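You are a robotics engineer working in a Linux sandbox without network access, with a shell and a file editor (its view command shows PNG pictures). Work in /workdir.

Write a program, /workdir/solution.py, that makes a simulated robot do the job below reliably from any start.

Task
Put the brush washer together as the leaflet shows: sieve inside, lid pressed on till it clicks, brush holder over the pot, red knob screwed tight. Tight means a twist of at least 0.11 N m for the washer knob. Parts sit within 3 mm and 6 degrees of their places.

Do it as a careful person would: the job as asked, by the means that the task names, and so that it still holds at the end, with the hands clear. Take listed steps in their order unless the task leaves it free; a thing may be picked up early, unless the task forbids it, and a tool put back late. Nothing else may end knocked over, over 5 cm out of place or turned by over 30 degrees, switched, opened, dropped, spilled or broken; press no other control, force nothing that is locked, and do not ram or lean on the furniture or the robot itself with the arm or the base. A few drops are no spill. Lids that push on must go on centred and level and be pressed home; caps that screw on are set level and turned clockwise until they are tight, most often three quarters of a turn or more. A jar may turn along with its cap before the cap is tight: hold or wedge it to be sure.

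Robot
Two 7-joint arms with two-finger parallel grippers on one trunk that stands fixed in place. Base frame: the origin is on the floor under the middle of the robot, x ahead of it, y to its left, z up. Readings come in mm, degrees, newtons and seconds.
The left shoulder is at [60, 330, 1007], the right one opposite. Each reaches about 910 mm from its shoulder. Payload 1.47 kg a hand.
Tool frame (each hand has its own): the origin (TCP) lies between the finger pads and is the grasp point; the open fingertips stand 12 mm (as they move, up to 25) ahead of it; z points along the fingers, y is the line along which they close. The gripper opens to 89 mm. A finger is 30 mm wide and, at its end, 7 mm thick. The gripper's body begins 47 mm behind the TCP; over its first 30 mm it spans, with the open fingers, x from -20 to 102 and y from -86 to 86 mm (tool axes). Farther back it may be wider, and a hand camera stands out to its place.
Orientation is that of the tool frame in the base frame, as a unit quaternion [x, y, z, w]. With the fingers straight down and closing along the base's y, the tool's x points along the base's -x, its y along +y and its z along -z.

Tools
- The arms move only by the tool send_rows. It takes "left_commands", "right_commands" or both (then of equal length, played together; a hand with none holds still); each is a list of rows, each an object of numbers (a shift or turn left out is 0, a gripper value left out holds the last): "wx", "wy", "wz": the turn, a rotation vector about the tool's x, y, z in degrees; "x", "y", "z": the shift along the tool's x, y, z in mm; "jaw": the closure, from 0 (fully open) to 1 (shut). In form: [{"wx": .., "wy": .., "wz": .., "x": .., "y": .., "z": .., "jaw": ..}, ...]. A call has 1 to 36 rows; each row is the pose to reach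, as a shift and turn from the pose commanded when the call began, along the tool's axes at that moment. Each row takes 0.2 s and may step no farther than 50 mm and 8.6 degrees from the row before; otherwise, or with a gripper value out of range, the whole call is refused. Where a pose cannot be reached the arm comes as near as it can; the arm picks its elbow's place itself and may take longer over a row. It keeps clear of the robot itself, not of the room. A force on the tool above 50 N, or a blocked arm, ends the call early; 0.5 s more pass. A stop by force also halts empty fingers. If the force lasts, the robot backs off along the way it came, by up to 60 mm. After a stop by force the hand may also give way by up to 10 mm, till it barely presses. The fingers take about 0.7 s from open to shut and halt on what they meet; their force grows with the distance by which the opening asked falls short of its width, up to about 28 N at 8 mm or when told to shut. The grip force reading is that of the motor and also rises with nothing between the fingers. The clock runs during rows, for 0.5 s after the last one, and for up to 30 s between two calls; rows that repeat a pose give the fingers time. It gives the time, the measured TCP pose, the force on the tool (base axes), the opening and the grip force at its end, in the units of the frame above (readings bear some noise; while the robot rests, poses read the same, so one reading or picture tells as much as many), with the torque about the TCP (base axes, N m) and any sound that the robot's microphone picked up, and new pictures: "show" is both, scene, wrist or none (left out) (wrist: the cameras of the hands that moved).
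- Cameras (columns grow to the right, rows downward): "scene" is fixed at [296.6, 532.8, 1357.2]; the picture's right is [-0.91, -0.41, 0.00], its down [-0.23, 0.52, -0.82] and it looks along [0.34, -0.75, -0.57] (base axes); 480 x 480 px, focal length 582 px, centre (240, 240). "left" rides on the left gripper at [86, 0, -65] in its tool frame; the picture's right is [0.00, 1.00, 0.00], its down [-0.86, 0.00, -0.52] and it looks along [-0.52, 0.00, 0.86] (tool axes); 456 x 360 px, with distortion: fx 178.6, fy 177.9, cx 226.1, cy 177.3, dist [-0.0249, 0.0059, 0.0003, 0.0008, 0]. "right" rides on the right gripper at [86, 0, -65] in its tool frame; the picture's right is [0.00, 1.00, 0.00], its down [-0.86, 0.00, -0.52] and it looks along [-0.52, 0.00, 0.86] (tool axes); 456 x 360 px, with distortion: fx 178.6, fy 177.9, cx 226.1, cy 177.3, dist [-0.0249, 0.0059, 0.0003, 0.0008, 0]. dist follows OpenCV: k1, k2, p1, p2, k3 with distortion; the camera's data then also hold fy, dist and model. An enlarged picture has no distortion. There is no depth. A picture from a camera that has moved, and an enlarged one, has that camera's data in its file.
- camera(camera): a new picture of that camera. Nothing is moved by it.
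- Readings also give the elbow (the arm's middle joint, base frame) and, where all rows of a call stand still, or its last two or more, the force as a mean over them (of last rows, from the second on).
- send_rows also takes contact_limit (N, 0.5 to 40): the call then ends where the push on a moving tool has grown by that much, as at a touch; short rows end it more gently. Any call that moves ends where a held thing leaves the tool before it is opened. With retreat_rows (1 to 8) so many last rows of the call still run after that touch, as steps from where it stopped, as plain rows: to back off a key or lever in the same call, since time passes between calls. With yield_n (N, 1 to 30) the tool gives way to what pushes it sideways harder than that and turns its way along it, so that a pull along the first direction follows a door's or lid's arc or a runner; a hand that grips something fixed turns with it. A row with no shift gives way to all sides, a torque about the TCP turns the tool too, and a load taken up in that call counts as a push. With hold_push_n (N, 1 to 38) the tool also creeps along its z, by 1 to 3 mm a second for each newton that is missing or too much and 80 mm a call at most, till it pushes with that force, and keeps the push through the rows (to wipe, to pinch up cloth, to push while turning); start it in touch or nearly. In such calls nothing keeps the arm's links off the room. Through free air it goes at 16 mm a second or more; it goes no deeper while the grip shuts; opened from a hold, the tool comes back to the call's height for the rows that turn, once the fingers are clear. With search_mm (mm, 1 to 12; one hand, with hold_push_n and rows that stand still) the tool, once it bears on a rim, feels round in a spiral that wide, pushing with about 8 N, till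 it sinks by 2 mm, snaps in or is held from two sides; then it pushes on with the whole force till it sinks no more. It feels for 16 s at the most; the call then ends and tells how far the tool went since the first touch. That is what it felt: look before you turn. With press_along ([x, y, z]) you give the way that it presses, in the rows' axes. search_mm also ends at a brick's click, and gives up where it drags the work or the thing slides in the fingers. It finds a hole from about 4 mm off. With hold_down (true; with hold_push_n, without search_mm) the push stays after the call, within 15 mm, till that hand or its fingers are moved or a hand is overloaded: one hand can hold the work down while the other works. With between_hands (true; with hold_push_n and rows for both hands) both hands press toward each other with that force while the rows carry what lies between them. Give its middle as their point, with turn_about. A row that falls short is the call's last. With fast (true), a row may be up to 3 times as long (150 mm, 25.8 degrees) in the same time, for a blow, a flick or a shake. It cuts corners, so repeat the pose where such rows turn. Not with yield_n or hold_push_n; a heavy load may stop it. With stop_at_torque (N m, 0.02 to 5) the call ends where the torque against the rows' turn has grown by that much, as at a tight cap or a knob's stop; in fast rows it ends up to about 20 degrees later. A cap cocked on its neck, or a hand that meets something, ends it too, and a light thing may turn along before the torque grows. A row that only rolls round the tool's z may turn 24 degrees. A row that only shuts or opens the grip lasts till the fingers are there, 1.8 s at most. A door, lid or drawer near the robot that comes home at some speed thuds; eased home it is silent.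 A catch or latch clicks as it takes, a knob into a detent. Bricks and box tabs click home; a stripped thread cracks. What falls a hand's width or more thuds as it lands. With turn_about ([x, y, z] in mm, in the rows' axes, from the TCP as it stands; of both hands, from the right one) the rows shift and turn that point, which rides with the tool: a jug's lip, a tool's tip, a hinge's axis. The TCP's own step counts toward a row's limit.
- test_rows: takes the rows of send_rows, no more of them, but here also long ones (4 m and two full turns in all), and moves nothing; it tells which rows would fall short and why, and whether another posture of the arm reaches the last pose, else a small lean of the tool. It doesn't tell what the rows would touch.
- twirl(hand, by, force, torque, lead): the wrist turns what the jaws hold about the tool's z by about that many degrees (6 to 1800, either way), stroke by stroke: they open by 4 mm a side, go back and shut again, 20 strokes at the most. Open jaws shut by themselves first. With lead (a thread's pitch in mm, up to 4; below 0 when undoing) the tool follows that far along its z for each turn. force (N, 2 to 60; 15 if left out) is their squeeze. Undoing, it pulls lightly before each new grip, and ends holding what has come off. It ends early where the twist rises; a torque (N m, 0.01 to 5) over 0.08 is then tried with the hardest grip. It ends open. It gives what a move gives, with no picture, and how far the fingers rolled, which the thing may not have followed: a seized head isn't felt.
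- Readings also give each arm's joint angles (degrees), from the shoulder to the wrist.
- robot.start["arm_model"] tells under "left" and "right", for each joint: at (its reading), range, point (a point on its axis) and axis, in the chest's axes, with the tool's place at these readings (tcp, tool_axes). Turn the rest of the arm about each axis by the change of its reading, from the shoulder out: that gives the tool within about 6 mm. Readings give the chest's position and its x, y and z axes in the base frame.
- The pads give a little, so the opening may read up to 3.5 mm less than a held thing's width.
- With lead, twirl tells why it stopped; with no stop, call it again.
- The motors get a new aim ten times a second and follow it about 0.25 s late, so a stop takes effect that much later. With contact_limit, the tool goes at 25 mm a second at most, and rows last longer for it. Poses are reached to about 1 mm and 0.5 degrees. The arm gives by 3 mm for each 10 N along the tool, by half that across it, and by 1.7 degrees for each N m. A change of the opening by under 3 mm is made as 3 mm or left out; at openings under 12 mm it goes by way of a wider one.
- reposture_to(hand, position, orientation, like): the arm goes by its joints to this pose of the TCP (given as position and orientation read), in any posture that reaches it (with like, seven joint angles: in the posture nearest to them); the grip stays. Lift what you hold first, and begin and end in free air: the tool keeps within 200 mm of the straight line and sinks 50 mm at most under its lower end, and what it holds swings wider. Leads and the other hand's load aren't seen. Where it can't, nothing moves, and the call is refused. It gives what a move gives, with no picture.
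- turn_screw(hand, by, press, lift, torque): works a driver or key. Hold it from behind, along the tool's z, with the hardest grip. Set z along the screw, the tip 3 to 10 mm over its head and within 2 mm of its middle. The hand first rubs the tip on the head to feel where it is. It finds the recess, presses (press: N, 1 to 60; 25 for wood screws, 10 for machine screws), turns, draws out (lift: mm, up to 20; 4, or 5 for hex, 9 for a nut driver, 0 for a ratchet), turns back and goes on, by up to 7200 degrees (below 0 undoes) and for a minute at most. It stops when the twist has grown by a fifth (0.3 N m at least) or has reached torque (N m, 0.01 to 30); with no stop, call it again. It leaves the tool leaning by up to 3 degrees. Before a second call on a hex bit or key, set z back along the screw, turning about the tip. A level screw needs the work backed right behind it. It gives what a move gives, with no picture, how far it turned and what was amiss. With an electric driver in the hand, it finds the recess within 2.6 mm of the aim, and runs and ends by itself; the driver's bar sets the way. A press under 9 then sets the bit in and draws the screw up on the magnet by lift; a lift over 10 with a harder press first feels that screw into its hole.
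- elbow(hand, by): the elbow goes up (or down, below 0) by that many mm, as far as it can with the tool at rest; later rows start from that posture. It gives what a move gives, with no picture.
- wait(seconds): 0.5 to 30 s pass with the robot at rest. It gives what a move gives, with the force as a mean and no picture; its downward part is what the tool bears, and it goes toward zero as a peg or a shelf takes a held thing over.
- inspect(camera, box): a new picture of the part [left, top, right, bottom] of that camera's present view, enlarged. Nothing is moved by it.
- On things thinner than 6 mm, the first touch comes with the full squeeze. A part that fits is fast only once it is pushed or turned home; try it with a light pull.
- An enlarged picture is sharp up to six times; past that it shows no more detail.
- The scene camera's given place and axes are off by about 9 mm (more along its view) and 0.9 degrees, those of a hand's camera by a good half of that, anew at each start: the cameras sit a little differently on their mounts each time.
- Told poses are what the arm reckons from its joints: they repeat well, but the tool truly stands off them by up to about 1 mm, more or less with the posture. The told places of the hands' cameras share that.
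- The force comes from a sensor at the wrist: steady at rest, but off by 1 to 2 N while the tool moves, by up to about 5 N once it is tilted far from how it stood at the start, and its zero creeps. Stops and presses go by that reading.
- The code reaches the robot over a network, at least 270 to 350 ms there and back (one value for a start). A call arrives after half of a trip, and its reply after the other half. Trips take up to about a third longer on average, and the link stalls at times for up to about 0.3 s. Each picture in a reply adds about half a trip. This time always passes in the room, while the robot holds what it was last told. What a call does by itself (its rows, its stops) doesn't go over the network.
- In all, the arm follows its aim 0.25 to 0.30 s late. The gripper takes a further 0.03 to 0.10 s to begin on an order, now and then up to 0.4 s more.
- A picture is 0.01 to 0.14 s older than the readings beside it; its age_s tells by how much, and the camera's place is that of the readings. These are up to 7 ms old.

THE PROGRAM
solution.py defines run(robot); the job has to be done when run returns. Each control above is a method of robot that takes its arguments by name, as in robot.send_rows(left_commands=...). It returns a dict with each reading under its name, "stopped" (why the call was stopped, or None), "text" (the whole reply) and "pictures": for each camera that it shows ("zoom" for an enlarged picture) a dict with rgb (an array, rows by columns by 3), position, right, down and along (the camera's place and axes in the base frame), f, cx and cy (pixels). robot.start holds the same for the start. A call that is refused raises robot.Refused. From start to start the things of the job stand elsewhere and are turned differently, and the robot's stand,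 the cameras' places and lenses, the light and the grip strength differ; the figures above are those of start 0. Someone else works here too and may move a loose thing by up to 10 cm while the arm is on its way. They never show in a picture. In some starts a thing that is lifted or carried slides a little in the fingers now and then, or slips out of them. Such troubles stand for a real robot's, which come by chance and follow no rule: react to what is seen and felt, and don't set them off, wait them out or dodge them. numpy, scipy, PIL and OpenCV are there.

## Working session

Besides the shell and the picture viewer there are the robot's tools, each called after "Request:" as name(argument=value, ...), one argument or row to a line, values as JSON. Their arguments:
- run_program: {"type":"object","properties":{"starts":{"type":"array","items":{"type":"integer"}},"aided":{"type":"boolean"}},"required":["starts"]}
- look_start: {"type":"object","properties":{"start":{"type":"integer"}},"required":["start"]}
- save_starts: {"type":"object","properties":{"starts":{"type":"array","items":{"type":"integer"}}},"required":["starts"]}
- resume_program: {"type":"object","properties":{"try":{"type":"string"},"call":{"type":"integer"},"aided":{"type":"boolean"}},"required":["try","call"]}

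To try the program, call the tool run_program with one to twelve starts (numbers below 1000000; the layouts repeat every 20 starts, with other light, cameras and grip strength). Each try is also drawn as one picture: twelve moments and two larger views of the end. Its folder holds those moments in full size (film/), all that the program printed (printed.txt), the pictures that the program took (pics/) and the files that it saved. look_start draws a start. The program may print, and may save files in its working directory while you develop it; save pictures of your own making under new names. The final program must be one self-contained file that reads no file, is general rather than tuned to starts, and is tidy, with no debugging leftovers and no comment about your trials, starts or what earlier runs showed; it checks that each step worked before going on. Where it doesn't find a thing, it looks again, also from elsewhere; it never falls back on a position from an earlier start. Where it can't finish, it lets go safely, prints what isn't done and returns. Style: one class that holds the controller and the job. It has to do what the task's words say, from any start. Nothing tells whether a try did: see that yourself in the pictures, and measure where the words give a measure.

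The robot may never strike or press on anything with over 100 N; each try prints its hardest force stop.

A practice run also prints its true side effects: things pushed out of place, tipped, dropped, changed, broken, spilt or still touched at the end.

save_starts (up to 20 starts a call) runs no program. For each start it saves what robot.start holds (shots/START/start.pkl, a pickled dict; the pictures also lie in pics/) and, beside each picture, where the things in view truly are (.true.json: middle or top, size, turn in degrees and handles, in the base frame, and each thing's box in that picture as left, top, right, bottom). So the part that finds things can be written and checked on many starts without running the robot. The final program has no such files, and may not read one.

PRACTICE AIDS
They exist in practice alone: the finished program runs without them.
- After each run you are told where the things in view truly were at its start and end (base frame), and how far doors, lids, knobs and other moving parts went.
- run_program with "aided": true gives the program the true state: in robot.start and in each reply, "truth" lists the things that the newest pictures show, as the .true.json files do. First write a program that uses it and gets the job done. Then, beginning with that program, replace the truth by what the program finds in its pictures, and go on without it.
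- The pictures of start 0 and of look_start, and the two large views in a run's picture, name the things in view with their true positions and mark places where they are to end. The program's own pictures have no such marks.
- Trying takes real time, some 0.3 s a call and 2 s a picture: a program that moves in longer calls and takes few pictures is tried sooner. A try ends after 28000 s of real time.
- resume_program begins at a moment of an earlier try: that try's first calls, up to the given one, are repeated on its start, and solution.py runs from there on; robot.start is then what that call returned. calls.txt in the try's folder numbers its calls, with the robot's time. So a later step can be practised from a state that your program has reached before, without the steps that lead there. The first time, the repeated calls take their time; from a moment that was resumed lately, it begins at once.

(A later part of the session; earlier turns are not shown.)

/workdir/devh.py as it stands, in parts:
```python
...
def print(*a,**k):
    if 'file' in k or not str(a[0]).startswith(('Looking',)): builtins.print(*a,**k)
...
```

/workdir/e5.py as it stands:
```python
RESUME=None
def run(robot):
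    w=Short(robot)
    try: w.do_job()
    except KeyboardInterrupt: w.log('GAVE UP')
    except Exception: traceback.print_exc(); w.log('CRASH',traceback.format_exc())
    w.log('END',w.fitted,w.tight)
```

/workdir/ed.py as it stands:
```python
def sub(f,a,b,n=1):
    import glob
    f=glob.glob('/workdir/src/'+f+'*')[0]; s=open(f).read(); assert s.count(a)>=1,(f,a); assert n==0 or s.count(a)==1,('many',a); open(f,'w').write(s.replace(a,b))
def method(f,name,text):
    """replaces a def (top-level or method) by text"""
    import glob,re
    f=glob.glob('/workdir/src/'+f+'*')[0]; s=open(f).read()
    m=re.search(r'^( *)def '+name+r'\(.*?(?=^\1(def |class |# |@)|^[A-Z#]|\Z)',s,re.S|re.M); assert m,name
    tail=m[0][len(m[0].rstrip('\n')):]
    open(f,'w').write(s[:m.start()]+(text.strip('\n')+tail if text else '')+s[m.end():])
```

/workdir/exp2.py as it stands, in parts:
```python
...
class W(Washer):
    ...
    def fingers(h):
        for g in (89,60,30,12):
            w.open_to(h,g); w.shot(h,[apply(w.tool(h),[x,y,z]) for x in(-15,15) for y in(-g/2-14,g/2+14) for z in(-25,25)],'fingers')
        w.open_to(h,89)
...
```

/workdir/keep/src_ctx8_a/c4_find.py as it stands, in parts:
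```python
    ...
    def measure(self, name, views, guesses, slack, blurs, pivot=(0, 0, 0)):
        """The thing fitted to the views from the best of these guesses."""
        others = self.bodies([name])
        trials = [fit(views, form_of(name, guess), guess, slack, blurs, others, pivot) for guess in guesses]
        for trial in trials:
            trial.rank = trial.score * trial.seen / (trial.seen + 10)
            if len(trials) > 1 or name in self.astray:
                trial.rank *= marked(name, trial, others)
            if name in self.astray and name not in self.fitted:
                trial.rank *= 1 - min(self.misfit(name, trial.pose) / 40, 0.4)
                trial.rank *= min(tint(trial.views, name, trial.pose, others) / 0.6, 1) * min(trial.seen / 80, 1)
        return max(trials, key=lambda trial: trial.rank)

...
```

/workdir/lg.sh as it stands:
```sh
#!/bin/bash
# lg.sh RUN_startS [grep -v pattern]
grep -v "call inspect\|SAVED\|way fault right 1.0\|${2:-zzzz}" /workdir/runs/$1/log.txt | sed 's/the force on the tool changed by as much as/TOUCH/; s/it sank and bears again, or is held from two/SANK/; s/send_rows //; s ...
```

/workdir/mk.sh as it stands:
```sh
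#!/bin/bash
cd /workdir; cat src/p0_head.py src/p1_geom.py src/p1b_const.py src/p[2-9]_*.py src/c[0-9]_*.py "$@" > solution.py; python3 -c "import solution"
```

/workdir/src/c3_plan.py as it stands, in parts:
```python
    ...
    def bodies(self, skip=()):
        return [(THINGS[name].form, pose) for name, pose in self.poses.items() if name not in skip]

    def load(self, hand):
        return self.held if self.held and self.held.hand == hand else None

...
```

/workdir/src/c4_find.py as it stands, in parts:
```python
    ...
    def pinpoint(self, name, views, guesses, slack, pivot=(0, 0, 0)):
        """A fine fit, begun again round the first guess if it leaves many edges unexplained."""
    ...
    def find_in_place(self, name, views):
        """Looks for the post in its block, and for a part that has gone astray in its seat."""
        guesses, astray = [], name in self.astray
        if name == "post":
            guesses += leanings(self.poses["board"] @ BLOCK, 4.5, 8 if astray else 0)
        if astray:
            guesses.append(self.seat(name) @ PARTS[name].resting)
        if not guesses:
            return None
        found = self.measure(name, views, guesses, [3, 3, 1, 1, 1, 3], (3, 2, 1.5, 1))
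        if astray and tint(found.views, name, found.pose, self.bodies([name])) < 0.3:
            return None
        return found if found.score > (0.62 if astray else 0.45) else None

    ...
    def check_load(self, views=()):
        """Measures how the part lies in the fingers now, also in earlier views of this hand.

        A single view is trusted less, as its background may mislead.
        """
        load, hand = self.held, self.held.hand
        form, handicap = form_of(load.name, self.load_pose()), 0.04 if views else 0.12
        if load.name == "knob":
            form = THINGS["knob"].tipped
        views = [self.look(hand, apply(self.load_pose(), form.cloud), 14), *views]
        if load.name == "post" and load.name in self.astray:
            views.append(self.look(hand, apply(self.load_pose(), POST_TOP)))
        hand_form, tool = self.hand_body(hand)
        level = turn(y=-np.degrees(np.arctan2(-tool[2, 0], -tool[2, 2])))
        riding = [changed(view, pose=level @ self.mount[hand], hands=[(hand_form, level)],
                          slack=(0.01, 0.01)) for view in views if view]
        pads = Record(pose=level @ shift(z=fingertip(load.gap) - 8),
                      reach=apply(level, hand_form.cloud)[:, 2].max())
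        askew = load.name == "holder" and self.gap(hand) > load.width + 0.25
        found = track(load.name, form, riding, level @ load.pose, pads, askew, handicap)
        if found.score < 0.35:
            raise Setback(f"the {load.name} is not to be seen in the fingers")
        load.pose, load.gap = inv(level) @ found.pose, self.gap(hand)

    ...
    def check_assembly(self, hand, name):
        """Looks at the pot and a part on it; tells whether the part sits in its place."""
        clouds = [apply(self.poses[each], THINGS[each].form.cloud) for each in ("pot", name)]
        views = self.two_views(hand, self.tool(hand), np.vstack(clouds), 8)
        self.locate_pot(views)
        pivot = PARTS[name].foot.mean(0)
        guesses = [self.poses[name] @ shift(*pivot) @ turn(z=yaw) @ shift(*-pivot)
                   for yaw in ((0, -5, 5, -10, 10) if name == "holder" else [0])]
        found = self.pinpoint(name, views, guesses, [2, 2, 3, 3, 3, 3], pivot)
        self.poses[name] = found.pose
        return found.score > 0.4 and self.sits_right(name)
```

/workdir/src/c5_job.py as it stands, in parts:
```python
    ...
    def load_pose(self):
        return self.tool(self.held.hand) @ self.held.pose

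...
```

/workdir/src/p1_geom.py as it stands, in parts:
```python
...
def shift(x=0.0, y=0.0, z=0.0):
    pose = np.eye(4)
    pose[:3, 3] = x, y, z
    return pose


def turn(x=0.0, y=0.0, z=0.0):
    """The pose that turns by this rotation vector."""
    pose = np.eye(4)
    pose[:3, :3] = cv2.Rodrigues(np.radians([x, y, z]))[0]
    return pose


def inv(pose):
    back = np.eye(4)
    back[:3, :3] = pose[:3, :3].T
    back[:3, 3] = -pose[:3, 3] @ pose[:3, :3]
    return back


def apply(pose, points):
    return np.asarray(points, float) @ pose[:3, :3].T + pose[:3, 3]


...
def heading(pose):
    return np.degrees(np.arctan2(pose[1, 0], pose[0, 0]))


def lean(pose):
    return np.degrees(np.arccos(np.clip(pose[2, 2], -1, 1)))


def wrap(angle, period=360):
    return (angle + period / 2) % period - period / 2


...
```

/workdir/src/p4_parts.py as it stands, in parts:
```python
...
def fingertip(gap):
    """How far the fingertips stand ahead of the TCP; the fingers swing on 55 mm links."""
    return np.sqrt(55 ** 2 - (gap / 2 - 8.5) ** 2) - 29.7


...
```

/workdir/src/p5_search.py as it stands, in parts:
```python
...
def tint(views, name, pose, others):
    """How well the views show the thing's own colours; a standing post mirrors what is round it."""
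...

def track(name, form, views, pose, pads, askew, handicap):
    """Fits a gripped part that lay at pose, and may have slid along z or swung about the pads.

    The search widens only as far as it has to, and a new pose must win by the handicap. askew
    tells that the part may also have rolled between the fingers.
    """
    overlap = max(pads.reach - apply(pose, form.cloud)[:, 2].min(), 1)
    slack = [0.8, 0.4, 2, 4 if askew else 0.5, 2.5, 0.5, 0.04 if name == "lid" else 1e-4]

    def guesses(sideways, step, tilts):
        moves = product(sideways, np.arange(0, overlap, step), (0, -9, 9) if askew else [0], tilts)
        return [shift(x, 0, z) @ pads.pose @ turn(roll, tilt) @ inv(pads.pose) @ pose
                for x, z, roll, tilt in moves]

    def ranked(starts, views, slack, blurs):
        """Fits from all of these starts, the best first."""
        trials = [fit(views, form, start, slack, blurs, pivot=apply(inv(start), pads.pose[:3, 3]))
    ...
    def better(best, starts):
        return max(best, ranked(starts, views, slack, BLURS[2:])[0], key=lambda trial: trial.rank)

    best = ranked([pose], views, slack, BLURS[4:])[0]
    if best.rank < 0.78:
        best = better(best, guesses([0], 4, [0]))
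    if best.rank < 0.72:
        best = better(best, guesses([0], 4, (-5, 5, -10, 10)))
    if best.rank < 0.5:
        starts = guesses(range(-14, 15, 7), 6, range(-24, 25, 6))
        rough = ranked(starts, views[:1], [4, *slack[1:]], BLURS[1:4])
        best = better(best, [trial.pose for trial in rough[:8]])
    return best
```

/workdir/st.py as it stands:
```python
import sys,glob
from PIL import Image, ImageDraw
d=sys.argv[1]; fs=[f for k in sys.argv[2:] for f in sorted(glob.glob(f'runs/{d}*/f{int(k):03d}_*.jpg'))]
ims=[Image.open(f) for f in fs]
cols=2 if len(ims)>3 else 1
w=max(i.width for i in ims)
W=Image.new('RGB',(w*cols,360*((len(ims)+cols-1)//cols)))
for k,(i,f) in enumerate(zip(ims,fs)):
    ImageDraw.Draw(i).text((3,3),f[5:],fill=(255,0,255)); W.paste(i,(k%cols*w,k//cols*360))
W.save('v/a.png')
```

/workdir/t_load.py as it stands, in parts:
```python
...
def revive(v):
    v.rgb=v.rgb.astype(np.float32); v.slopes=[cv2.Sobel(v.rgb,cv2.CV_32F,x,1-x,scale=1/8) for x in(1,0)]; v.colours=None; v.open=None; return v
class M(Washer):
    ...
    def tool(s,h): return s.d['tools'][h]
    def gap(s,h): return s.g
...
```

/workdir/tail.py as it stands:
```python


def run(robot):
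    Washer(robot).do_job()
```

```bash
cd /workdir && W=190 ./lg.sh 048_start202 "survey" | awk -F'[][ ]' '$2>=70 && $2<=150' | head -50; python3 st.py 048_start202 17 18 19 20
```

```text
[73 t141] measure post f15 score 0.90 n278 480.4,181.7,760.0 y-90.5 l0.4 moved [ 1.3 2.2 4.1 -0. -0.3 0. ] ERR [0.05 1.35 4. ] yaw -0.5 tilt 0
[73 t141] pin post f16 score 0.86 n272 480.2,180.7,756.5 y-91.9 l0.4 moved [ 0.1 -0.6 0.8 0.3 -0.3 -1.5] ERR [-0.2 0.32 0.54] yaw -1.9 tilt 0
[73 t141] plan post right cost 1 take 479.6,180.1,884.8 y88.1 l179.6 put 453.8,-167.8,886.2 y91.8 l180.0 0.1s
[79 t152] held f17 score 0.87 n138 moved [ 0.9 0. -2.3 -0. 1. 0. ] ERR [-0.28 -1.64 2.66] yaw 0.0 tilt 0
[82 t158] SETBACK the post has slipped joints [28.1, -6.6, -5.2, 127.2, -1.3, 59.9, -68.3] [13.2, -36.3, -28.3, 129.4, -16.5, 83.8, -128.2]
[88 t161] plan post right cost 0 take held put 453.5,-166.6,884.3 y91.3 l179.1 0.0s
[94 t168] held f18 score 0.85 n376 moved [21.5 -6.6 58.7 2.4 1.8 -0.3] ERR [0.9 1.57 4.27] yaw -1.7 tilt 3
[94 t168] plan post right cost 0 take held put 453.0,-181.3,944.0 y91.0 l176.6 0.0s
[100 t193] held f19 score 0.80 n367 moved [ 0.1 2.8 -1. -1. -0.3 -0.8] ERR [0.04 2.29 5.51] yaw -4.9 tilt 1
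[100 t193] pin pot f20 score 0.92 n338 455.6,-221.6,750.7 y91.7 l0.1 moved [ 0.8 0.4 0.7 0.1 -0.1 0.4] ERR [0.49 1.34 0.65] yaw -0.3 tilt 0
[104 t202] call right TOUCH F [-0.1, 0.4, 0.4] at 454.6,-181.9,987.8 y90.9 l177.3 gap 5.6 h 44.9
[106 t205] call right TOUCH F [0.1, 0.3, 0.6] at 452.7,-180.6,986.9 y90.5 l177.4 gap 5.6 h 44.1
[108 t208] call right TOUCH F [0.1, 0.5, 0.4] at 453.6,-184.0,987.8 y90.5 l177.4 gap 5.6 h 45.0
[110 t212] call right TOUCH F [0.2, 0.5, 0.3] at 453.0,-179.1,987.9 y91.1 l177.3 gap 5.6 h 45.0
[112 t215] call right TOUCH F [-0.2, 0.1, 0.6] at 454.1,-185.6,987.5 y90.3 l177.3 gap 5.6 h 44.6
[114 t218] call right TOUCH F [-0.1, 0.3, 1.0] at 453.2,-177.6,987.6 y90.8 l177.4 gap 5.6 h 44.8
[116 t222] call right TOUCH F [0.1, 0.2, 0.5] at 453.7,-187.3,987.4 y90.5 l177.4 gap 5.6 h 44.6
[118 t225] call right TOUCH F [0.3, 0.2, 0.4] at 453.2,-181.9,987.4 y90.9 l177.3 gap 5.6 h 44.5
[119 t243] call right ['the right went: [0.5, -1.7, -1.1]', 'push 8'] F [-0.1, 0.7, 8.1] at 454.2,-183.2,986.5 y90.3 l177.4 gap 5.6 h 43.8
[119 t243] INSERT post False h 43.0 [ 2.24 0.03 43.02 0.31 -0.4 -0.3 ]
[126 t249] held f21 score 0.68 n357 moved [-2.8 -1.9 1.6 0.3 -0.1 -1.1] ERR [-0.45 0.06 1.99] yaw -12.9 tilt 1
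[126 t249] pin pot f22 score 0.97 n350 455.8,-221.8,750.7 y91.7 l0.1 moved [ 0.3 -0.2 0.7 0.1 -0.1 0. ] ERR [0.76 1.14 0.68] yaw -0.3 tilt 0
[130 t258] call right TOUCH F [0.2, 0.1, 0.4] at 454.9,-180.1,986.3 y89.4 l177.1 gap 5.1 h 42.0
[132 t262] call right TOUCH F [0.2, 0.3, 0.6] at 453.9,-178.5,986.6 y89.3 l177.6 gap 5.6 h 42.3
[134 t265] call right TOUCH F [0.3, 0.0, 0.4] at 453.9,-180.9,986.5 y89.8 l177.2 gap 5.6 h 42.2
[136 t269] call right TOUCH F [0.0, 0.1, 0.8] at 454.5,-177.1,986.4 y89.3 l177.2 gap 5.6 h 42.1
[138 t273] call right TOUCH F [0.0, 0.3, 0.3] at 453.9,-183.0,986.5 y89.8 l177.2 gap 5.6 h 42.2
[140 t276] call right TOUCH F [0.1, 0.2, 0.3] at 454.1,-174.8,986.5 y89.3 l177.3 gap 5.6 h 42.2
[142 t280] call right TOUCH F [-0.1, 0.0, 0.6] at 453.6,-185.1,986.4 y89.3 l177.3 gap 5.6 h 42.1
[144 t284] call right TOUCH F [0.2, 0.2, 0.4] at 454.3,-179.9,986.3 y89.8 l176.8 gap 5.6 h 41.9
[145 t302] call right ['the right went: [0.5, -2.1, -1.2]', 'push 8'] F [-0.5, 0.2, 7.8] at 455.1,-182.1,985.0 y89.4 l177.1 gap 5.6 h 40.7
[145 t302] INSERT post False h 40.0 [ 2.3 -1.52 39.99 0.19 -0.38 -0.09]
```

View /workdir/v/a.png

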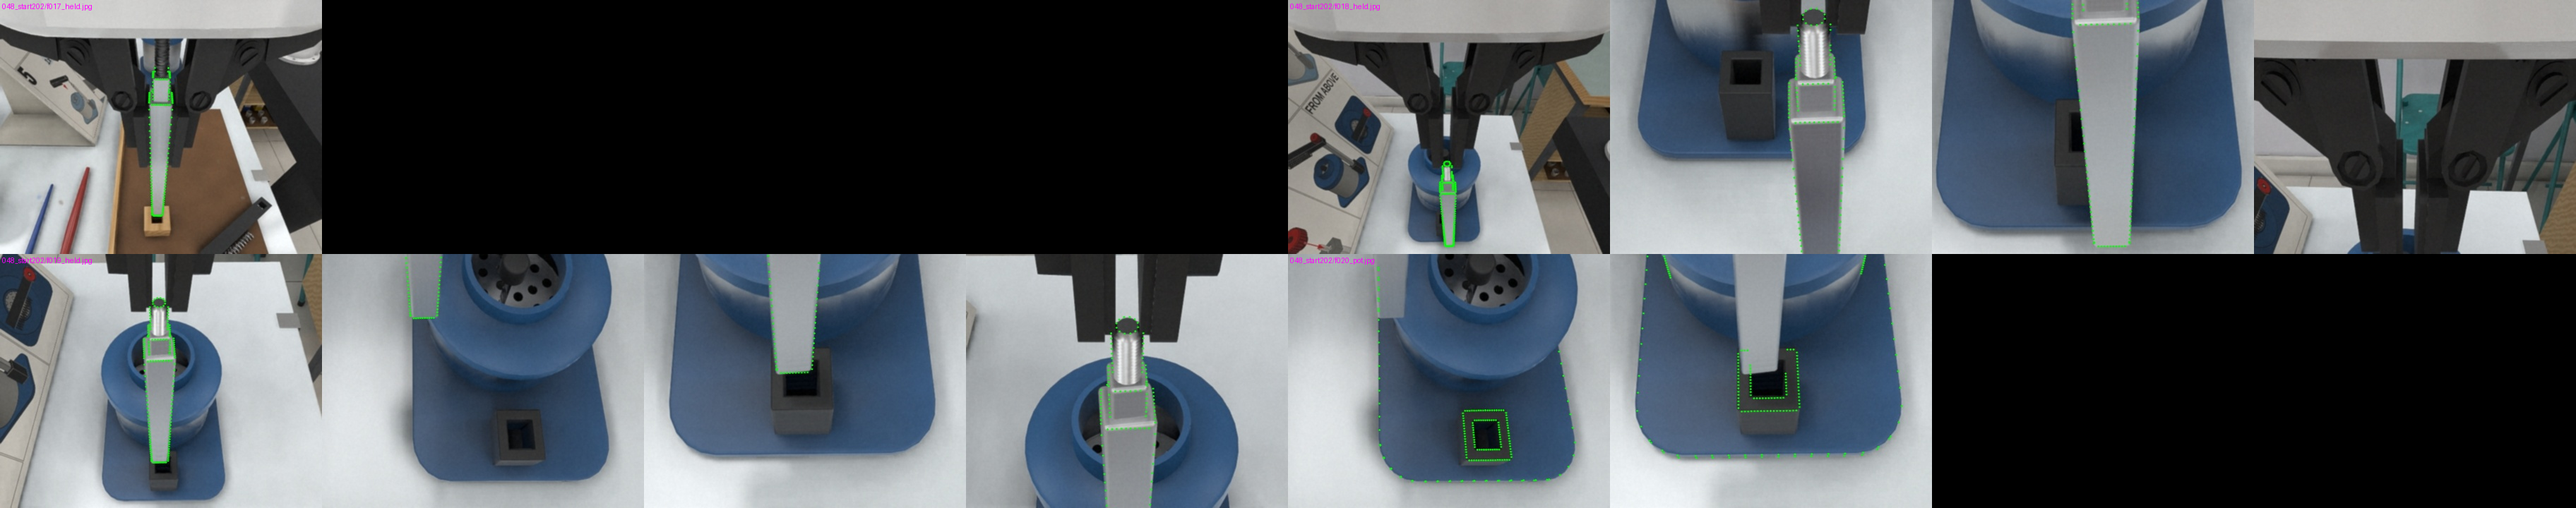

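```bash
cd /workdir && W=170 ./lg.sh 048_start202 "survey\|TOUCH" | awk -F'[][ ]' '$2>=146 && $2<=280' | head -40; python3 st.py 048_start202 30 31
```

```text
[152 t307] held f23 score 0.73 n382 moved [-0.4 2.1 2. -0.8 0.4 -0.7] ERR [ 0.08 -0.34 0.06] yaw -12.7 tilt 1
[152 t307] pin pot f24 score 0.89 n351 455.9,-221.8,750.6 y91.7 l0.1 moved [ 0. 0. 0.6 0.1 -0.1 -0. ] ERR [0.79 1.18 0.6 ] yaw -0.3 tilt 0
[156 t317] call right TOUCH F [-0.1, 0.2, 0.8] at 454.2,-177.2,986.4 y88.8 l177.0 gap 5.1 h 40.0
[158 t321] call right TOUCH F [0.3, 0.1, 0.3] at 454.2,-176.4,986.5 y88.9 l177.2 gap 5.1 h 40.2
[160 t325] call right TOUCH F [0.3, 0.2, 0.4] at 455.0,-180.1,986.3 y88.4 l177.5 gap 5.1 h 40.0
[162 t329] call right TOUCH F [0.6, 0.3, 0.4] at 453.4,-175.2,986.6 y88.9 l177.1 gap 5.1 h 40.2
[164 t333] call right TOUCH F [0.3, 0.6, 0.2] at 454.4,-181.5,986.4 y88.8 l177.3 gap 5.1 h 40.1
[166 t337] call right TOUCH F [0.4, -0.1, 0.2] at 454.9,-172.9,986.6 y88.8 l177.3 gap 5.1 h 40.3
[168 t341] call right TOUCH F [0.2, 0.1, 0.7] at 454.1,-182.5,986.3 y88.8 l177.1 gap 5.1 h 40.0
[170 t346] call right TOUCH F [0.3, 0.2, 0.4] at 454.5,-178.2,986.3 y88.8 l177.3 gap 5.1 h 40.0
[171 t363] call right ['the right went: [1.0, -1.7, -0.9]', 'push 8'] F [-0.3, 0.3, 7.3] at 455.5,-180.0,985.3 y88.7 l177.1 gap 5.6 h 39.0
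[171 t363] INSERT post False h 38.3 [ 2.84 -1.51 38.31 0.12 -0.49 -0.11]
[172 t364] SETBACK the post won't go in joints [25.3, -9.9, -2.9, 122.8, -3.8, 67.5, -64.8] [13.2, -36.3, -28.3, 129.4, -16.5, 83.8, -128.2]
[177 t365] plan post right cost 2 take held put 488.9,178.1,944.3 y177.0 l177.1 RELAY 478.8,178.1,756.0 y-0.1 l0.0 0.0s
[180 t373] held f25 score 0.65 n260 moved [ 0.1 -1. -0.3 0.4 0.4 -0.4] ERR [1.87 0.03 0.13] yaw -12.4 tilt 0
[182 t381] call right TOUCH F [-0.1, 0.2, 0.6] at 488.4,177.9,969.6 y176.6 l176.8 gap 5.1 h 23.5
[184 t385] call right TOUCH F [-0.1, 0.0, 0.5] at 486.7,178.3,969.6 y176.6 l176.8 gap 5.1 h 23.5
[186 t389] call right TOUCH F [0.0, 0.1, 0.7] at 490.2,177.0,969.7 y176.6 l176.8 gap 5.6 h 23.6
[188 t393] call right TOUCH F [0.2, 0.0, 0.9] at 484.2,177.9,969.7 y176.6 l176.4 gap 5.6 h 23.5
[190 t397] call right TOUCH F [-0.1, 0.3, 0.7] at 491.1,177.6,969.5 y176.2 l176.6 gap 5.6 h 23.4
[192 t401] call right TOUCH F [0.0, 0.1, 1.0] at 482.3,178.3,969.4 y176.8 l176.8 gap 5.6 h 23.3
[194 t405] call right TOUCH F [-0.1, 0.1, 0.7] at 493.7,177.6,969.3 y176.8 l176.8 gap 5.6 h 23.2
[196 t409] call right TOUCH F [0.1, 0.1, 0.6] at 487.9,177.7,969.4 y176.7 l176.5 gap 5.1 h 23.3
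[197 t427] call right ['the right went: [1.9, -1.7, -1.2]', 'push 8'] F [0.2, 0.0, 8.2] at 490.0,176.3,968.2 y175.5 l176.6 gap 5.6 h 22.1
[197 t427] INSERT post False h 24.1 [ 2.06 -0.03 24.08 0.41 0.01 -1.08]
[197 t427] SETBACK the post won't go back into its block joints [40.1, 39.8, 17.0, 62.4, -12.8, 76.4, -119.8] [13.2, -36.3, -28.3, 129.4, -16.5, 83.8, -128.2]
[203 t428] recognise pot NONE 1s
[203 t428] plan post right cost 0 take held put 487.9,177.8,944.1 y176.6 l176.7 RELAY 478.8,178.1,756.0 y-0.1 l0.0 0.0s
[206 t433] held f26 score 0.61 n271 moved [ 1.9 2.6 -1.3 -0.9 0.7 0. ] ERR [ 1.45 -0.42 0.36] yaw -13.3 tilt 1
[208 t442] call right TOUCH F [-0.1, 0.1, 0.5] at 488.6,178.0,968.2 y177.0 l176.3 gap 5.6 h 23.2
[210 t446] call right TOUCH F [0.0, 0.2, 0.6] at 485.6,178.0,968.6 y176.6 l175.9 gap 5.6 h 23.6
[212 t450] call right TOUCH F [-0.1, 0.3, 0.7] at 489.7,178.0,968.3 y176.4 l176.6 gap 5.6 h 23.4
[214 t454] call right TOUCH F [-0.2, 0.4, 0.8] at 484.0,178.7,968.4 y176.4 l175.9 gap 5.6 h 23.4
[216 t458] call right TOUCH F [0.1, 0.5, 0.7] at 490.3,177.6,968.4 y176.8 l176.3 gap 5.1 h 23.4
[218 t462] call right TOUCH F [0.0, 0.1, 0.5] at 482.8,178.1,968.5 y176.8 l175.9 gap 5.1 h 23.5
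[220 t466] call right TOUCH F [-0.2, 0.2, 0.7] at 492.6,178.2,968.3 y176.3 l176.2 gap 5.1 h 23.3
[222 t470] call right TOUCH F [-0.1, 0.0, 0.8] at 487.5,178.0,968.3 y176.7 l176.4 gap 5.1 h 23.4
[223 t488] call right ['the right went: [1.8, -0.9, -1.3]', 'push 8'] F [0.1, 0.1, 7.1] at 489.7,178.2,967.1 y175.9 l176.4 gap 5.6 h 22.2
[223 t488] INSERT post False h 24.2 [ 1.38 1.43 24.17 0.37 0.25 -0.73]
[223 t488] SETBACK the post won't go back into its block joints [40.1, 40.8, 18.3, 61.1, -14.8, 77.5, -119.0] [13.2, -36.3, -28.3, 129.4, -16.5, 83.8, -128.2]
```

View /workdir/v/a.png

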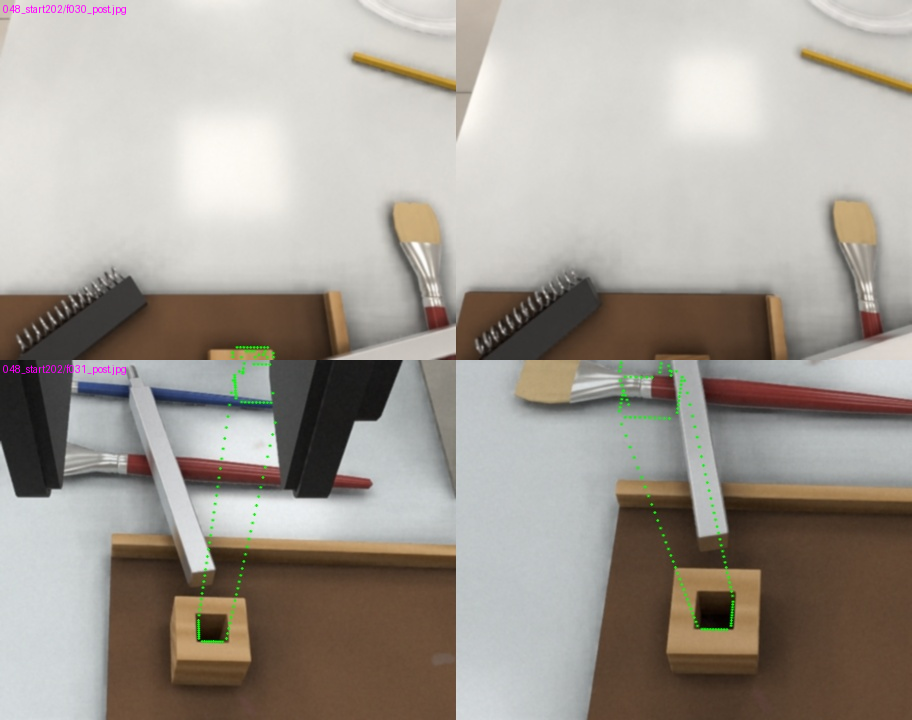

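```bash
cd /workdir && python3 - <<'E'
from ed import *
sub('p5_','''def track(name, form, views, pose, pads, askew, handicap):
    """Fits a gripped part that lay at pose, and may have slid along z or swung about the pads.

    The search widens only as far as it has to, and a new pose must win by the handicap. askew
    tells that the part may also have rolled between the fingers.
    """
    overlap = max(pads.reach - apply(pose, form.cloud)[:, 2].min(), 1)
    slack = [0.8, 0.4, 2, 4 if askew else 0.5, 2.5, 0.5, 0.04 if name == "lid" else 1e-4]
''','''def track(name, form, views, pose, pads, handicap):
    """Fits a gripped part that lay at pose, and may have slid along z or swung about the pads.

    The search widens only as far as it has to, and a new pose must win by the handicap. The
    holder may also have rolled between the fingers, and the post may spin on its round stud.
    """
    overlap = max(pads.reach - apply(pose, form.cloud)[:, 2].min(), 1)
    askew, spins = name == "holder" and pads.spare > 0.25, name == "post" and pads.spare < -5
    slack = [0.8, 0.4, 2, 4 if askew else 0.5, 2.5, 8 if spins else 0.5,
             0.04 if name == "lid" else 1e-4]
''')
sub('p5_','''        best = better(best, [trial.pose for trial in rough[:8]])
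''','''        best = better(best, [trial.pose for trial in rough[:8]])
    if spins:
        best = better(best, [best.pose @ turn(z=spin) for spin in range(-40, 41, 10)])
''')
sub('c4_','''        pads = Record(pose=level @ shift(z=fingertip(load.gap) - 8),
                      reach=apply(level, hand_form.cloud)[:, 2].max())
        askew = load.name == "holder" and self.gap(hand) > load.width + 0.25
        found = track(load.name, form, riding, level @ load.pose, pads, askew, handicap)
''','''        pads = Record(pose=level @ shift(z=fingertip(load.gap) - 8),
                      reach=apply(level, hand_form.cloud)[:, 2].max(),
                      spare=self.gap(hand) - load.width)
        found = track(load.name, form, riding, level @ load.pose, pads, handicap)
''')
sub('c4_','''        if astray and tint(found.views, name, found.pose, self.bodies([name])) < 0.3:
            return None
''','''        others = self.bodies([name])
        if astray and (found.seen < 60 or tint(found.views, name, found.pose, others) < 0.3):
            return None
''')
E
./mk.sh tail.py; cat > t_spin.py <<'E'
import sys; sys.argv=[sys.argv[0],'none','0']
src=open('t_load.py').read().split("name=sys.argv[1]")[0]; exec(src)
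for f in sorted(glob.glob('runs/0[2-9]*/d*_held_post.pkl')):
    d=pickle.load(open(f,'rb'))
    if not d['truth'] or not d['views'] or not d['views'][0].hands: continue
    d['views']=[revive(v) for v in d['views']]
    try: m=M(d,d['guess'])
    except Exception as e: continue
    if m.g>7: continue
    m.held.width=12; T=d['truth'][0]; t=time.time()
    old=m.tool(d['hand'])@inv(d['views'][0].hands[0][1])@d['pose']
    try: m.check_load(d['views'][1:])
    except Setback: print(f,'lost'); continue
    P=m.load_pose()
    print(f[5:24],len(d['views']),'old yaw %.1f'%wrap(heading(old)-T['yaw'],90),apply(old,(0,0,83))-T['centre'],'new yaw %.1f'%wrap(heading(P)-T['yaw'],90),apply(P,(0,0,83))-T['centre'],'lean %.1f/%d'%(lean(P),T['tilt']),'%.0fs'%(time.time()-t))
E
python3 t_spin.py
```

```text
048_start202/d018_h 4 old yaw -1.7 [0.9 1.6 4.3] new yaw -0.7 [1.  1.8 4.8] lean 2.9/3 20s
048_start202/d019_h 4 old yaw -4.9 [0.  2.3 5.5] new yaw 0.4 [0.3 2.5 6. ] lean 1.4/1 1s
048_start202/d021_h 4 old yaw -12.9 [-0.4  0.1  2. ] new yaw 1.4 [0.5 0.9 2.9] lean 0.5/1 2s
048_start202/d023_h 4 old yaw -12.7 [ 0.1 -0.3  0.1] new yaw 1.3 [1.1 0.9 2.2] lean 1.1/1 2s
048_start202/d025_h 2 old yaw -12.4 [1.9 0.  0.1] new yaw 3.3 [1.  1.3 1.6] lean 0.1/0 2s
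048_start202/d026_h 2 old yaw -13.3 [ 1.4 -0.4  0.4] new yaw 3.7 [0.8 0.8 1. ] lean 1.3/1 1s
```

```bash
cd /workdir && W=150 ./lg.sh 048_start166 "survey\|pin pot" | awk -F'[][ ]' '$2>=178 && $2<=345' | grep -v "call twirl.*F" | cut -c1-150 | head -70
```

```text
[190 t472] pin holder f43 score 0.86 n138 570.5,-242.7,897.8 y-166.6 l2.5 moved [ 1.4 0.5 -0.2 2. 1.5 0.1] ERR [1.25 0.9 0.99] yaw 0.4 tilt 1
[190 t472] ASSEMBLY holder True [1.46 0.63 2.46]
[190 t472] YAWS holder post 0 holder 0 knob 60 off [-0.8 0.2 -1. ] seen 0.1
[194 t479] pin knob f44 score 0.80 n212 519.7,-256.0,909.1 y-0.3 l3.9 moved [-1.5 -2.8 -0.1 -0.2 2.6 -0.2] ERR [-1.23 -0.5 -0.93] yaw 0.0 tilt 1
[207 t527] pin knob f46 score 0.90 n207 520.8,-254.2,908.0 y0.1 l1.3 moved [ 1. -1.5 -2. 1.2 0.5 -0.1] ERR [-0.09 0.64 -2. ] yaw -0.0 tilt 1
[207 t527] ASSEMBLY knob True [ 1.24 -2. 1.31]
[207 t527] YAWS knob post 0 holder 0 knob 2 off [-1. -0.7 -1. ] seen 0.0
[212 t533] pin holder f48 score 0.87 n121 568.8,-241.6,899.7 y-167.3 l3.7 moved [-0. 2. 1.7 0.6 3.6 -0.6] ERR [-0.14 1.15 2.8 ] yaw -0.3 tilt 1
[212 t533] ASSEMBLY holder True [2.47 4.66 3.66]
[212 t533] YAWS holder post 0 holder 0 knob 2 off [-1. -0.7 -1. ] seen -0.5
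[223 t549] pin holder f50 score 0.86 n141 568.6,-241.9,902.0 y-168.3 l4.6 moved [-0.3 1.7 4. -1.2 4.4 -1.5] ERR [-0.11 2.12 4.92] yaw -1.3 tilt 1
[223 t549] ASSEMBLY holder False [3.07 7.99 4.58]
[223 t549] YAWS holder post -1 holder 0 knob 2 off [-0.8 0.2 -1. ] seen -1.5
[223 t549] SETBACK the holder does not point over the pot joints [11.3, 3.1, 2.9, 115.3, -0.4, 46.5, 0.9] [0.9, -32.8, -19.9, 129.6, -10.6, 82.0, -134
[236 t580] pin knob f51 score 0.67 n168 520.2,-254.3,908.5 y0.2 l1.9 moved [ 2.9 -0.7 0.5 -1. -2.4 -0. ] ERR [-0.98 0.72 -1.5 ] yaw -0.0 tilt 1
[249 t609] pin knob f53 score 0.90 n208 519.6,-254.7,908.2 y-0.2 l1.8 moved [ 0.2 -2.3 -1.8 1.6 0.8 -0. ] ERR [-0.26 1.14 -1.75] yaw 0.0 tilt 0
[249 t609] ASSEMBLY knob True [ 1.24 -1.75 1.76]
[249 t609] YAWS knob post 2 holder 2 knob 40 off [-0.3 -1.9 0. ] seen 0.0
[254 t616] pin holder f55 score 0.86 n123 567.3,-240.7,901.5 y-165.7 l4.2 moved [-1.4 3.1 3.5 -0.6 4.1 1.1] ERR [-0.73 1.19 3.49] yaw -0.7 tilt 0
[254 t616] ASSEMBLY holder False [2.42 7.14 4.18]
[254 t616] YAWS holder post 2 holder 2 knob 40 off [-0.3 -1.9 0. ] seen 1.1
[254 t616] SETBACK the holder is not where it was joints [13.1, 3.9, 1.5, 117.9, -1.1, 42.9, 2.2] [1.5, -33.3, -20.1, 129.7, -11.0, 81.9, -134.0]
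[267 t644] pin knob f56 score 0.67 n171 520.0,-255.2,908.5 y-0.1 l2.1 moved [ 2.5 -0.1 0.2 -1.3 -2.9 -0. ] ERR [-0.27 0.79 -1.51] yaw -0.0 tilt 0
[280 t675] pin knob f58 score 0.91 n211 519.8,-255.1,908.3 y-0.1 l1.3 moved [ 0.1 -1.9 -1.7 1.2 0.4 -0. ] ERR [-0.11 -0.27 -1.68] yaw -0.0 tilt 0
[280 t675] ASSEMBLY knob True [ 0.9 -1.68 1.28]
[280 t675] YAWS knob post 1 holder 2 knob 72 off [-0.3 -1.9 -1. ] seen 0.0
[285 t681] pin holder f60 score 0.90 n117 568.1,-240.8,899.7 y-165.3 l3.3 moved [-0.6 2.4 1.7 -1.6 3. 1.5] ERR [-0.13 1.16 2.58] yaw -0.3 tilt 1
[285 t681] ASSEMBLY holder True [1.15 4.54 3.34]
[285 t681] YAWS holder post 1 holder 2 knob 72 off [-0.3 -1.9 -1. ] seen 1.5
[298 t701] pin holder f62 score 0.83 n138 568.9,-241.3,901.4 y-167.5 l5.9 moved [-0. 2. 3.4 -0.9 5.9 -0.8] ERR [-0.76 1.64 4.43] yaw -1.5 tilt 1
[298 t701] ASSEMBLY holder False [2.8 8.61 5.93]
[298 t701] YAWS holder post 0 holder 1 knob 72 off [-2. -0.5 -1. ] seen -0.8
[298 t701] SETBACK the holder does not point over the pot joints [10.9, 3.3, 3.5, 114.9, -0.6, 46.8, 1.4] [2.7, -33.4, -21.3, 129.9, -11.3, 81.6, -133
[311 t728] pin knob f63 score 0.70 n174 520.9,-254.1,908.8 y0.5 l1.9 moved [ 5.1 -0.5 0.5 -1.5 -2.3 -0. ] ERR [-0.33 0.92 -1.2 ] yaw 0.0 tilt 1
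[324 t769] pin knob f65 score 0.91 n210 520.6,-255.0,908.6 y-0.6 l3.3 moved [ 1.1 -0.8 -1.4 -2.8 -1.8 -0. ] ERR [-0.66 0.37 -1.46] yaw -0.0 tilt 1
[324 t769] ASSEMBLY knob True [ 1.32 -1.45 3.34]
[324 t769] YAWS knob post 0 holder 0 knob 3 off [-2. -0.5 -1. ] seen 0.0
[329 t777] pin holder f67 score 0.89 n151 569.4,-242.8,896.9 y-166.5 l1.7 moved [ 0.1 0.2 -1.1 0.9 1.4 0.1] ERR [-0.89 -0.11 0.03] yaw 0.5 tilt 1
[329 t777] ASSEMBLY holder True [ 0.19 -0.12 1.65]
[329 t777] YAWS holder post 0 holder 0 knob 3 off [-2. -0.5 -1. ] seen 0.1
[340 t793] pin holder f69 score 0.89 n145 570.3,-242.4,896.9 y-166.4 l2.3 moved [ 1.2 0.2 -1.1 1.9 1.3 0.2] ERR [-0. 1.24 0.07] yaw 0.6 tilt 1
[340 t793] ASSEMBLY holder True [ 1.29 -0.42 2.3 ]
[340 t793] YAWS holder post 0 holder 0 knob 3 off [-1.8 0.5 -1. ] seen 0.3
[341 t799] END ['sieve', 'lid', 'post', 'holder', 'knob'] True
```

```bash
cd /workdir && python3 - <<'E'
from ed import *
sub('c4_','''        found = self.pinpoint(name, views, guesses, [2, 2, 3, 3, 3, 3], pivot)
''','''        give = 0.5 if name == "holder" and "knob" in self.fitted else 3
        found = self.pinpoint(name, views, guesses, [2, 2, give, give, give, 3], pivot)
''')
E
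W=170 ./lg.sh 048_start199 "survey" | awk -F'[][ ]' '($2>=14 && $2<=21) || ($2>=184 && $2<=222)' | head -30; echo;  W=170 ./lg.sh 048_start201 "survey" | awk -F'[][ ]' '($2>=162 && $2<=185)' | head -12
```

```text
[15 t21] measure sieve f1 score 0.87 n363 471.1,127.6,756.3 y0.0 l0.2 moved [ 0. -0.5 -0.8 0.2 -0.2 0. ] ERR [-0.05 -0.35 0.32] yaw 0.0 tilt 0
[15 t21] pin sieve f2 score 0.86 n363 471.0,127.6,756.1 y0.0 l0.2 moved [ 0.1 -0. 0.1 -0.1 -0.1 0. ] ERR [-0.09 -0.31 0.11] yaw -0.0 tilt 0
[15 t21] plan sieve left cost 0 take 470.8,127.7,840.4 y-150.0 l179.8 put 432.5,-177.2,843.5 y-179.4 l180.0 0.1s
[20 t31] SETBACK the fingers missed the sieve joints [43.2, -51.5, -44.3, 127.6, -33.0, 93.5, -110.6] [23.5, 8.3, 2.7, 129.5, -0.1, 42.2, -123.7]
[185 t352] recognise knob f37 score 0.98 rank 0.95 548.6,-29.4,751.7 y13.8 l3.2 ERR [-0.98 0.46 1.65] yaw -0.0 tilt 0 4s
[190 t370] measure knob f38 score 0.00 n0 362.3,-177.7,916.0 y-178.8 l0.0 moved [0. 0. 0. 0. 0. 0.] ERR [-187.69 -147.66 166. ] yaw -0.0 tilt 0
[190 t370] recognise knob f39 score 0.98 rank 0.93 549.8,-30.6,749.5 y3.8 l0.3 ERR [-0.15 -0.64 -0.49] yaw -0.0 tilt 0 2s
[190 t370] plan knob left cost 56 take 550.0,-30.7,784.7 y-176.3 l160.2 put 362.4,-177.7,944.7 y166.2 l160.0 3.6s
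[195 t388] measure knob f40 score 0.71 n207 549.6,-30.6,750.4 y3.7 l2.9 moved [-0.2 -0. 0.4 -0.9 2.6 -0.1] ERR [-0.07 -0.54 0.41] yaw -0.0 tilt 0
[195 t388] pin knob f41 score 0.65 n206 550.9,-30.4,750.0 y3.7 l0.1 moved [ 1. 0.1 -0. -0. 0.1 -0. ] ERR [ 0.93 -0.43 -0.04] yaw 0.0 tilt 0
[195 t388] plan knob left cost 62 take 551.4,-30.2,786.6 y-176.1 l162.9 put 362.4,-177.7,946.3 y166.2 l160.0 3.7s
[198 t400] call left TOUCH F [0.2, 0.3, -0.4] at 551.4,-30.4,788.9 y-176.2 l162.7 gap 49.9
[198 t400] SETBACK something is in the way of the fingers joints [-15.1, -31.8, -8.2, 130.5, -4.1, 80.8, -141.6] [28.8, 33.4, 10.5, 106.1, -33.2, 31.6, -112.2]
[207 t409] recognise knob f42 score 0.95 rank 0.92 551.2,-30.5,749.9 y110.2 l0.4 ERR [ 1.29 -0.47 -0.12] yaw -0.0 tilt 0 5s
[212 t429] measure knob f43 score 0.00 n0 361.6,-178.4,916.0 y-179.1 l0.0 moved [0. 0. 0. 0. 0. 0.] ERR [-188.42 -148.37 166. ] yaw -0.0 tilt 0
[212 t429] recognise knob f44 score 0.97 rank 0.93 549.6,-30.3,749.0 y-1.4 l4.4 ERR [ 0.11 -0.51 -1.02] yaw 0.0 tilt 0 2s
[212 t429] plan knob left cost 43 take 551.8,-31.3,780.4 y178.3 l173.6 put 361.7,-178.4,939.9 y165.9 l170.0 3.7s
[217 t447] measure knob f45 score 0.70 n211 549.4,-30.2,750.5 y-1.9 l4.4 moved [-0.3 0.1 -0.1 -2.9 0.5 -0.3] ERR [-0.11 -0.06 0.47] yaw 0.0 tilt 0
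[217 t447] pin knob f46 score 0.64 n211 550.6,-29.9,749.9 y-1.9 l0.1 moved [ 0.7 0.2 -0.1 -0. 0.1 -0. ] ERR [ 0.65 0.14 -0.07] yaw -0.0 tilt 0
[217 t447] plan knob left cost 48 take 551.8,-29.7,780.4 y178.3 l174.3 put 361.7,-178.4,939.9 y165.9 l170.0 3.6s

[162 t315] pin pot f33 score 0.88 n364 456.7,-200.8,750.0 y2.7 l0.1 moved [-1. 0.9 -0. -0. 0.1 -0.2] ERR [-1.21 0.2 -0.02] yaw -0.3 tilt 0
[162 t315] pin holder f34 score 0.87 n212 460.5,-200.9,893.0 y2.6 l7.2 moved [-0. -0.2 0.2 0.6 -0.7 -0.1] ERR [0.05 0.05 0.85] yaw -0.4 tilt 7
[162 t315] ASSEMBLY holder True [0.36 1.28 7.21]
[162 t315] plan knob right cost 0 take 383.1,216.3,783.9 y45.0 l179.1 put 510.8,-198.3,937.5 y2.7 l180.0 0.1s
[166 t322] measure knob f35 score 0.66 n217 387.1,211.1,753.1 y0.3 l27.2 moved [ 3.6 -5.2 -3.3 -26.4 -5.3 -1.4] ERR [-0.6 0.23 -0.68] yaw 0.0 tilt 27
[166 t322] pin knob f36 score 0.34 n221 385.2,214.6,750.1 y-1.2 l0.0 moved [-1.2 0.3 0.1 -0. -0. 0. ] ERR [-1.77 0.56 -2.93] yaw 0.0 tilt 27
[166 t322] plan knob right cost 21 take 384.0,225.0,781.4 y75.6 l166.6 put 510.8,-198.2,941.1 y17.7 l160.0 0.5s
[172 t334] held f37 score 0.67 n108 moved [ 0.2 -0.1 0.5 0.1 2.8 0.1] ERR [-0.96 -0.64 -0.34] yaw -0.0 tilt 29
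[177 t342] held f38 score 0.75 n321 moved [-1.7 -0. 0.4 0.1 -2. 0. ] ERR [-1.12 0.7 -2.19] yaw -0.0 tilt 4
[177 t342] pin post f39 score 0.79 n70 510.3,-197.3,759.4 y-177.0 l0.3 moved [-0.3 -0.2 0.2 0.1 -0.5 -0.1] ERR [-0.96 1.39 1.4 ] yaw 0.0 tilt 1
[181 t353] call right TOUCH F [-0.3, 0.3, 0.1] at 512.1,-197.9,946.8 y17.3 l160.9 gap 25.1 h 3.8
[182 t353] held f40 score 0.61 n95 moved [ 1.4 -0.1 -0.6 0. 2.8 0. ] ERR [-0.9 -0.06 -1.21] yaw 0.0 tilt 0
```

```bash
cd /workdir && W=170 ./lg.sh 048_start199 "zzz" | awk -F'[][ ]' '($2>=16 && $2<=48)' | head; ./mk.sh devh.py e5.py; cp -r src keep/src_ctx9_a
```

```text
[20 t31] SETBACK the fingers missed the sieve joints [43.2, -51.5, -44.3, 127.6, -33.0, 93.5, -110.6] [23.5, 8.3, 2.7, 129.5, -0.1, 42.2, -123.7]
[23 t38] call reposture_to right F [-0.2, 0.5, 0.4] at 350.3,-470.2,1058.0 y120.0 l179.6 gap 88.9
[30 t41] recognise sieve f3 score 0.85 rank 0.84 478.2,71.5,756.5 y-1.7 l0.0 ERR [-0.8 0.48 0.51] yaw 0.0 tilt 0 8s
[30 t41] survey board 431.8,115.4,750.0 y-88.7 l0.0 | pot 416.4,-176.4,750.0 y-179.4 l0.0 | post 470.5,215.9,756.0 y-90.8 l0.2 | sieve 478.2,71.5,756.5 y-1.7 l0.0 | lid 3
[35 t65] measure sieve f4 score 0.00 n0 432.4,-176.3,759.2 y-179.4 l0.0 moved [0. 0. 0. 0. 0. 0.] ERR [ -46.64 -247.27 3.2 ] yaw -0.0 tilt 0
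[35 t65] recognise sieve f5 score 0.87 rank 0.85 479.0,71.2,756.7 y-0.0 l0.1 ERR [0. 0.14 0.73] yaw 0.0 tilt 0 4s
[35 t65] plan sieve left cost 0 take 479.0,71.1,841.0 y-150.0 l179.9 put 432.4,-176.3,843.5 y-179.4 l180.0 0.1s
[39 t73] measure sieve f6 score 0.84 n364 478.9,71.1,756.2 y0.0 l0.2 moved [-0. -0.1 -0.5 -0.1 -0.3 0. ] ERR [-0.25 0.15 0.23] yaw 0.0 tilt 0
[39 t73] pin sieve f7 score 0.85 n364 478.8,71.2,756.1 y0.0 l0.2 moved [ 0.1 0. 0.1 -0. -0.1 0. ] ERR [-0.3 0.17 0.07] yaw -0.0 tilt 0
[39 t73] plan sieve left cost 0 take 478.6,71.2,840.4 y-150.0 l179.8 put 432.4,-176.3,843.5 y-179.4 l180.0 0.1s
```

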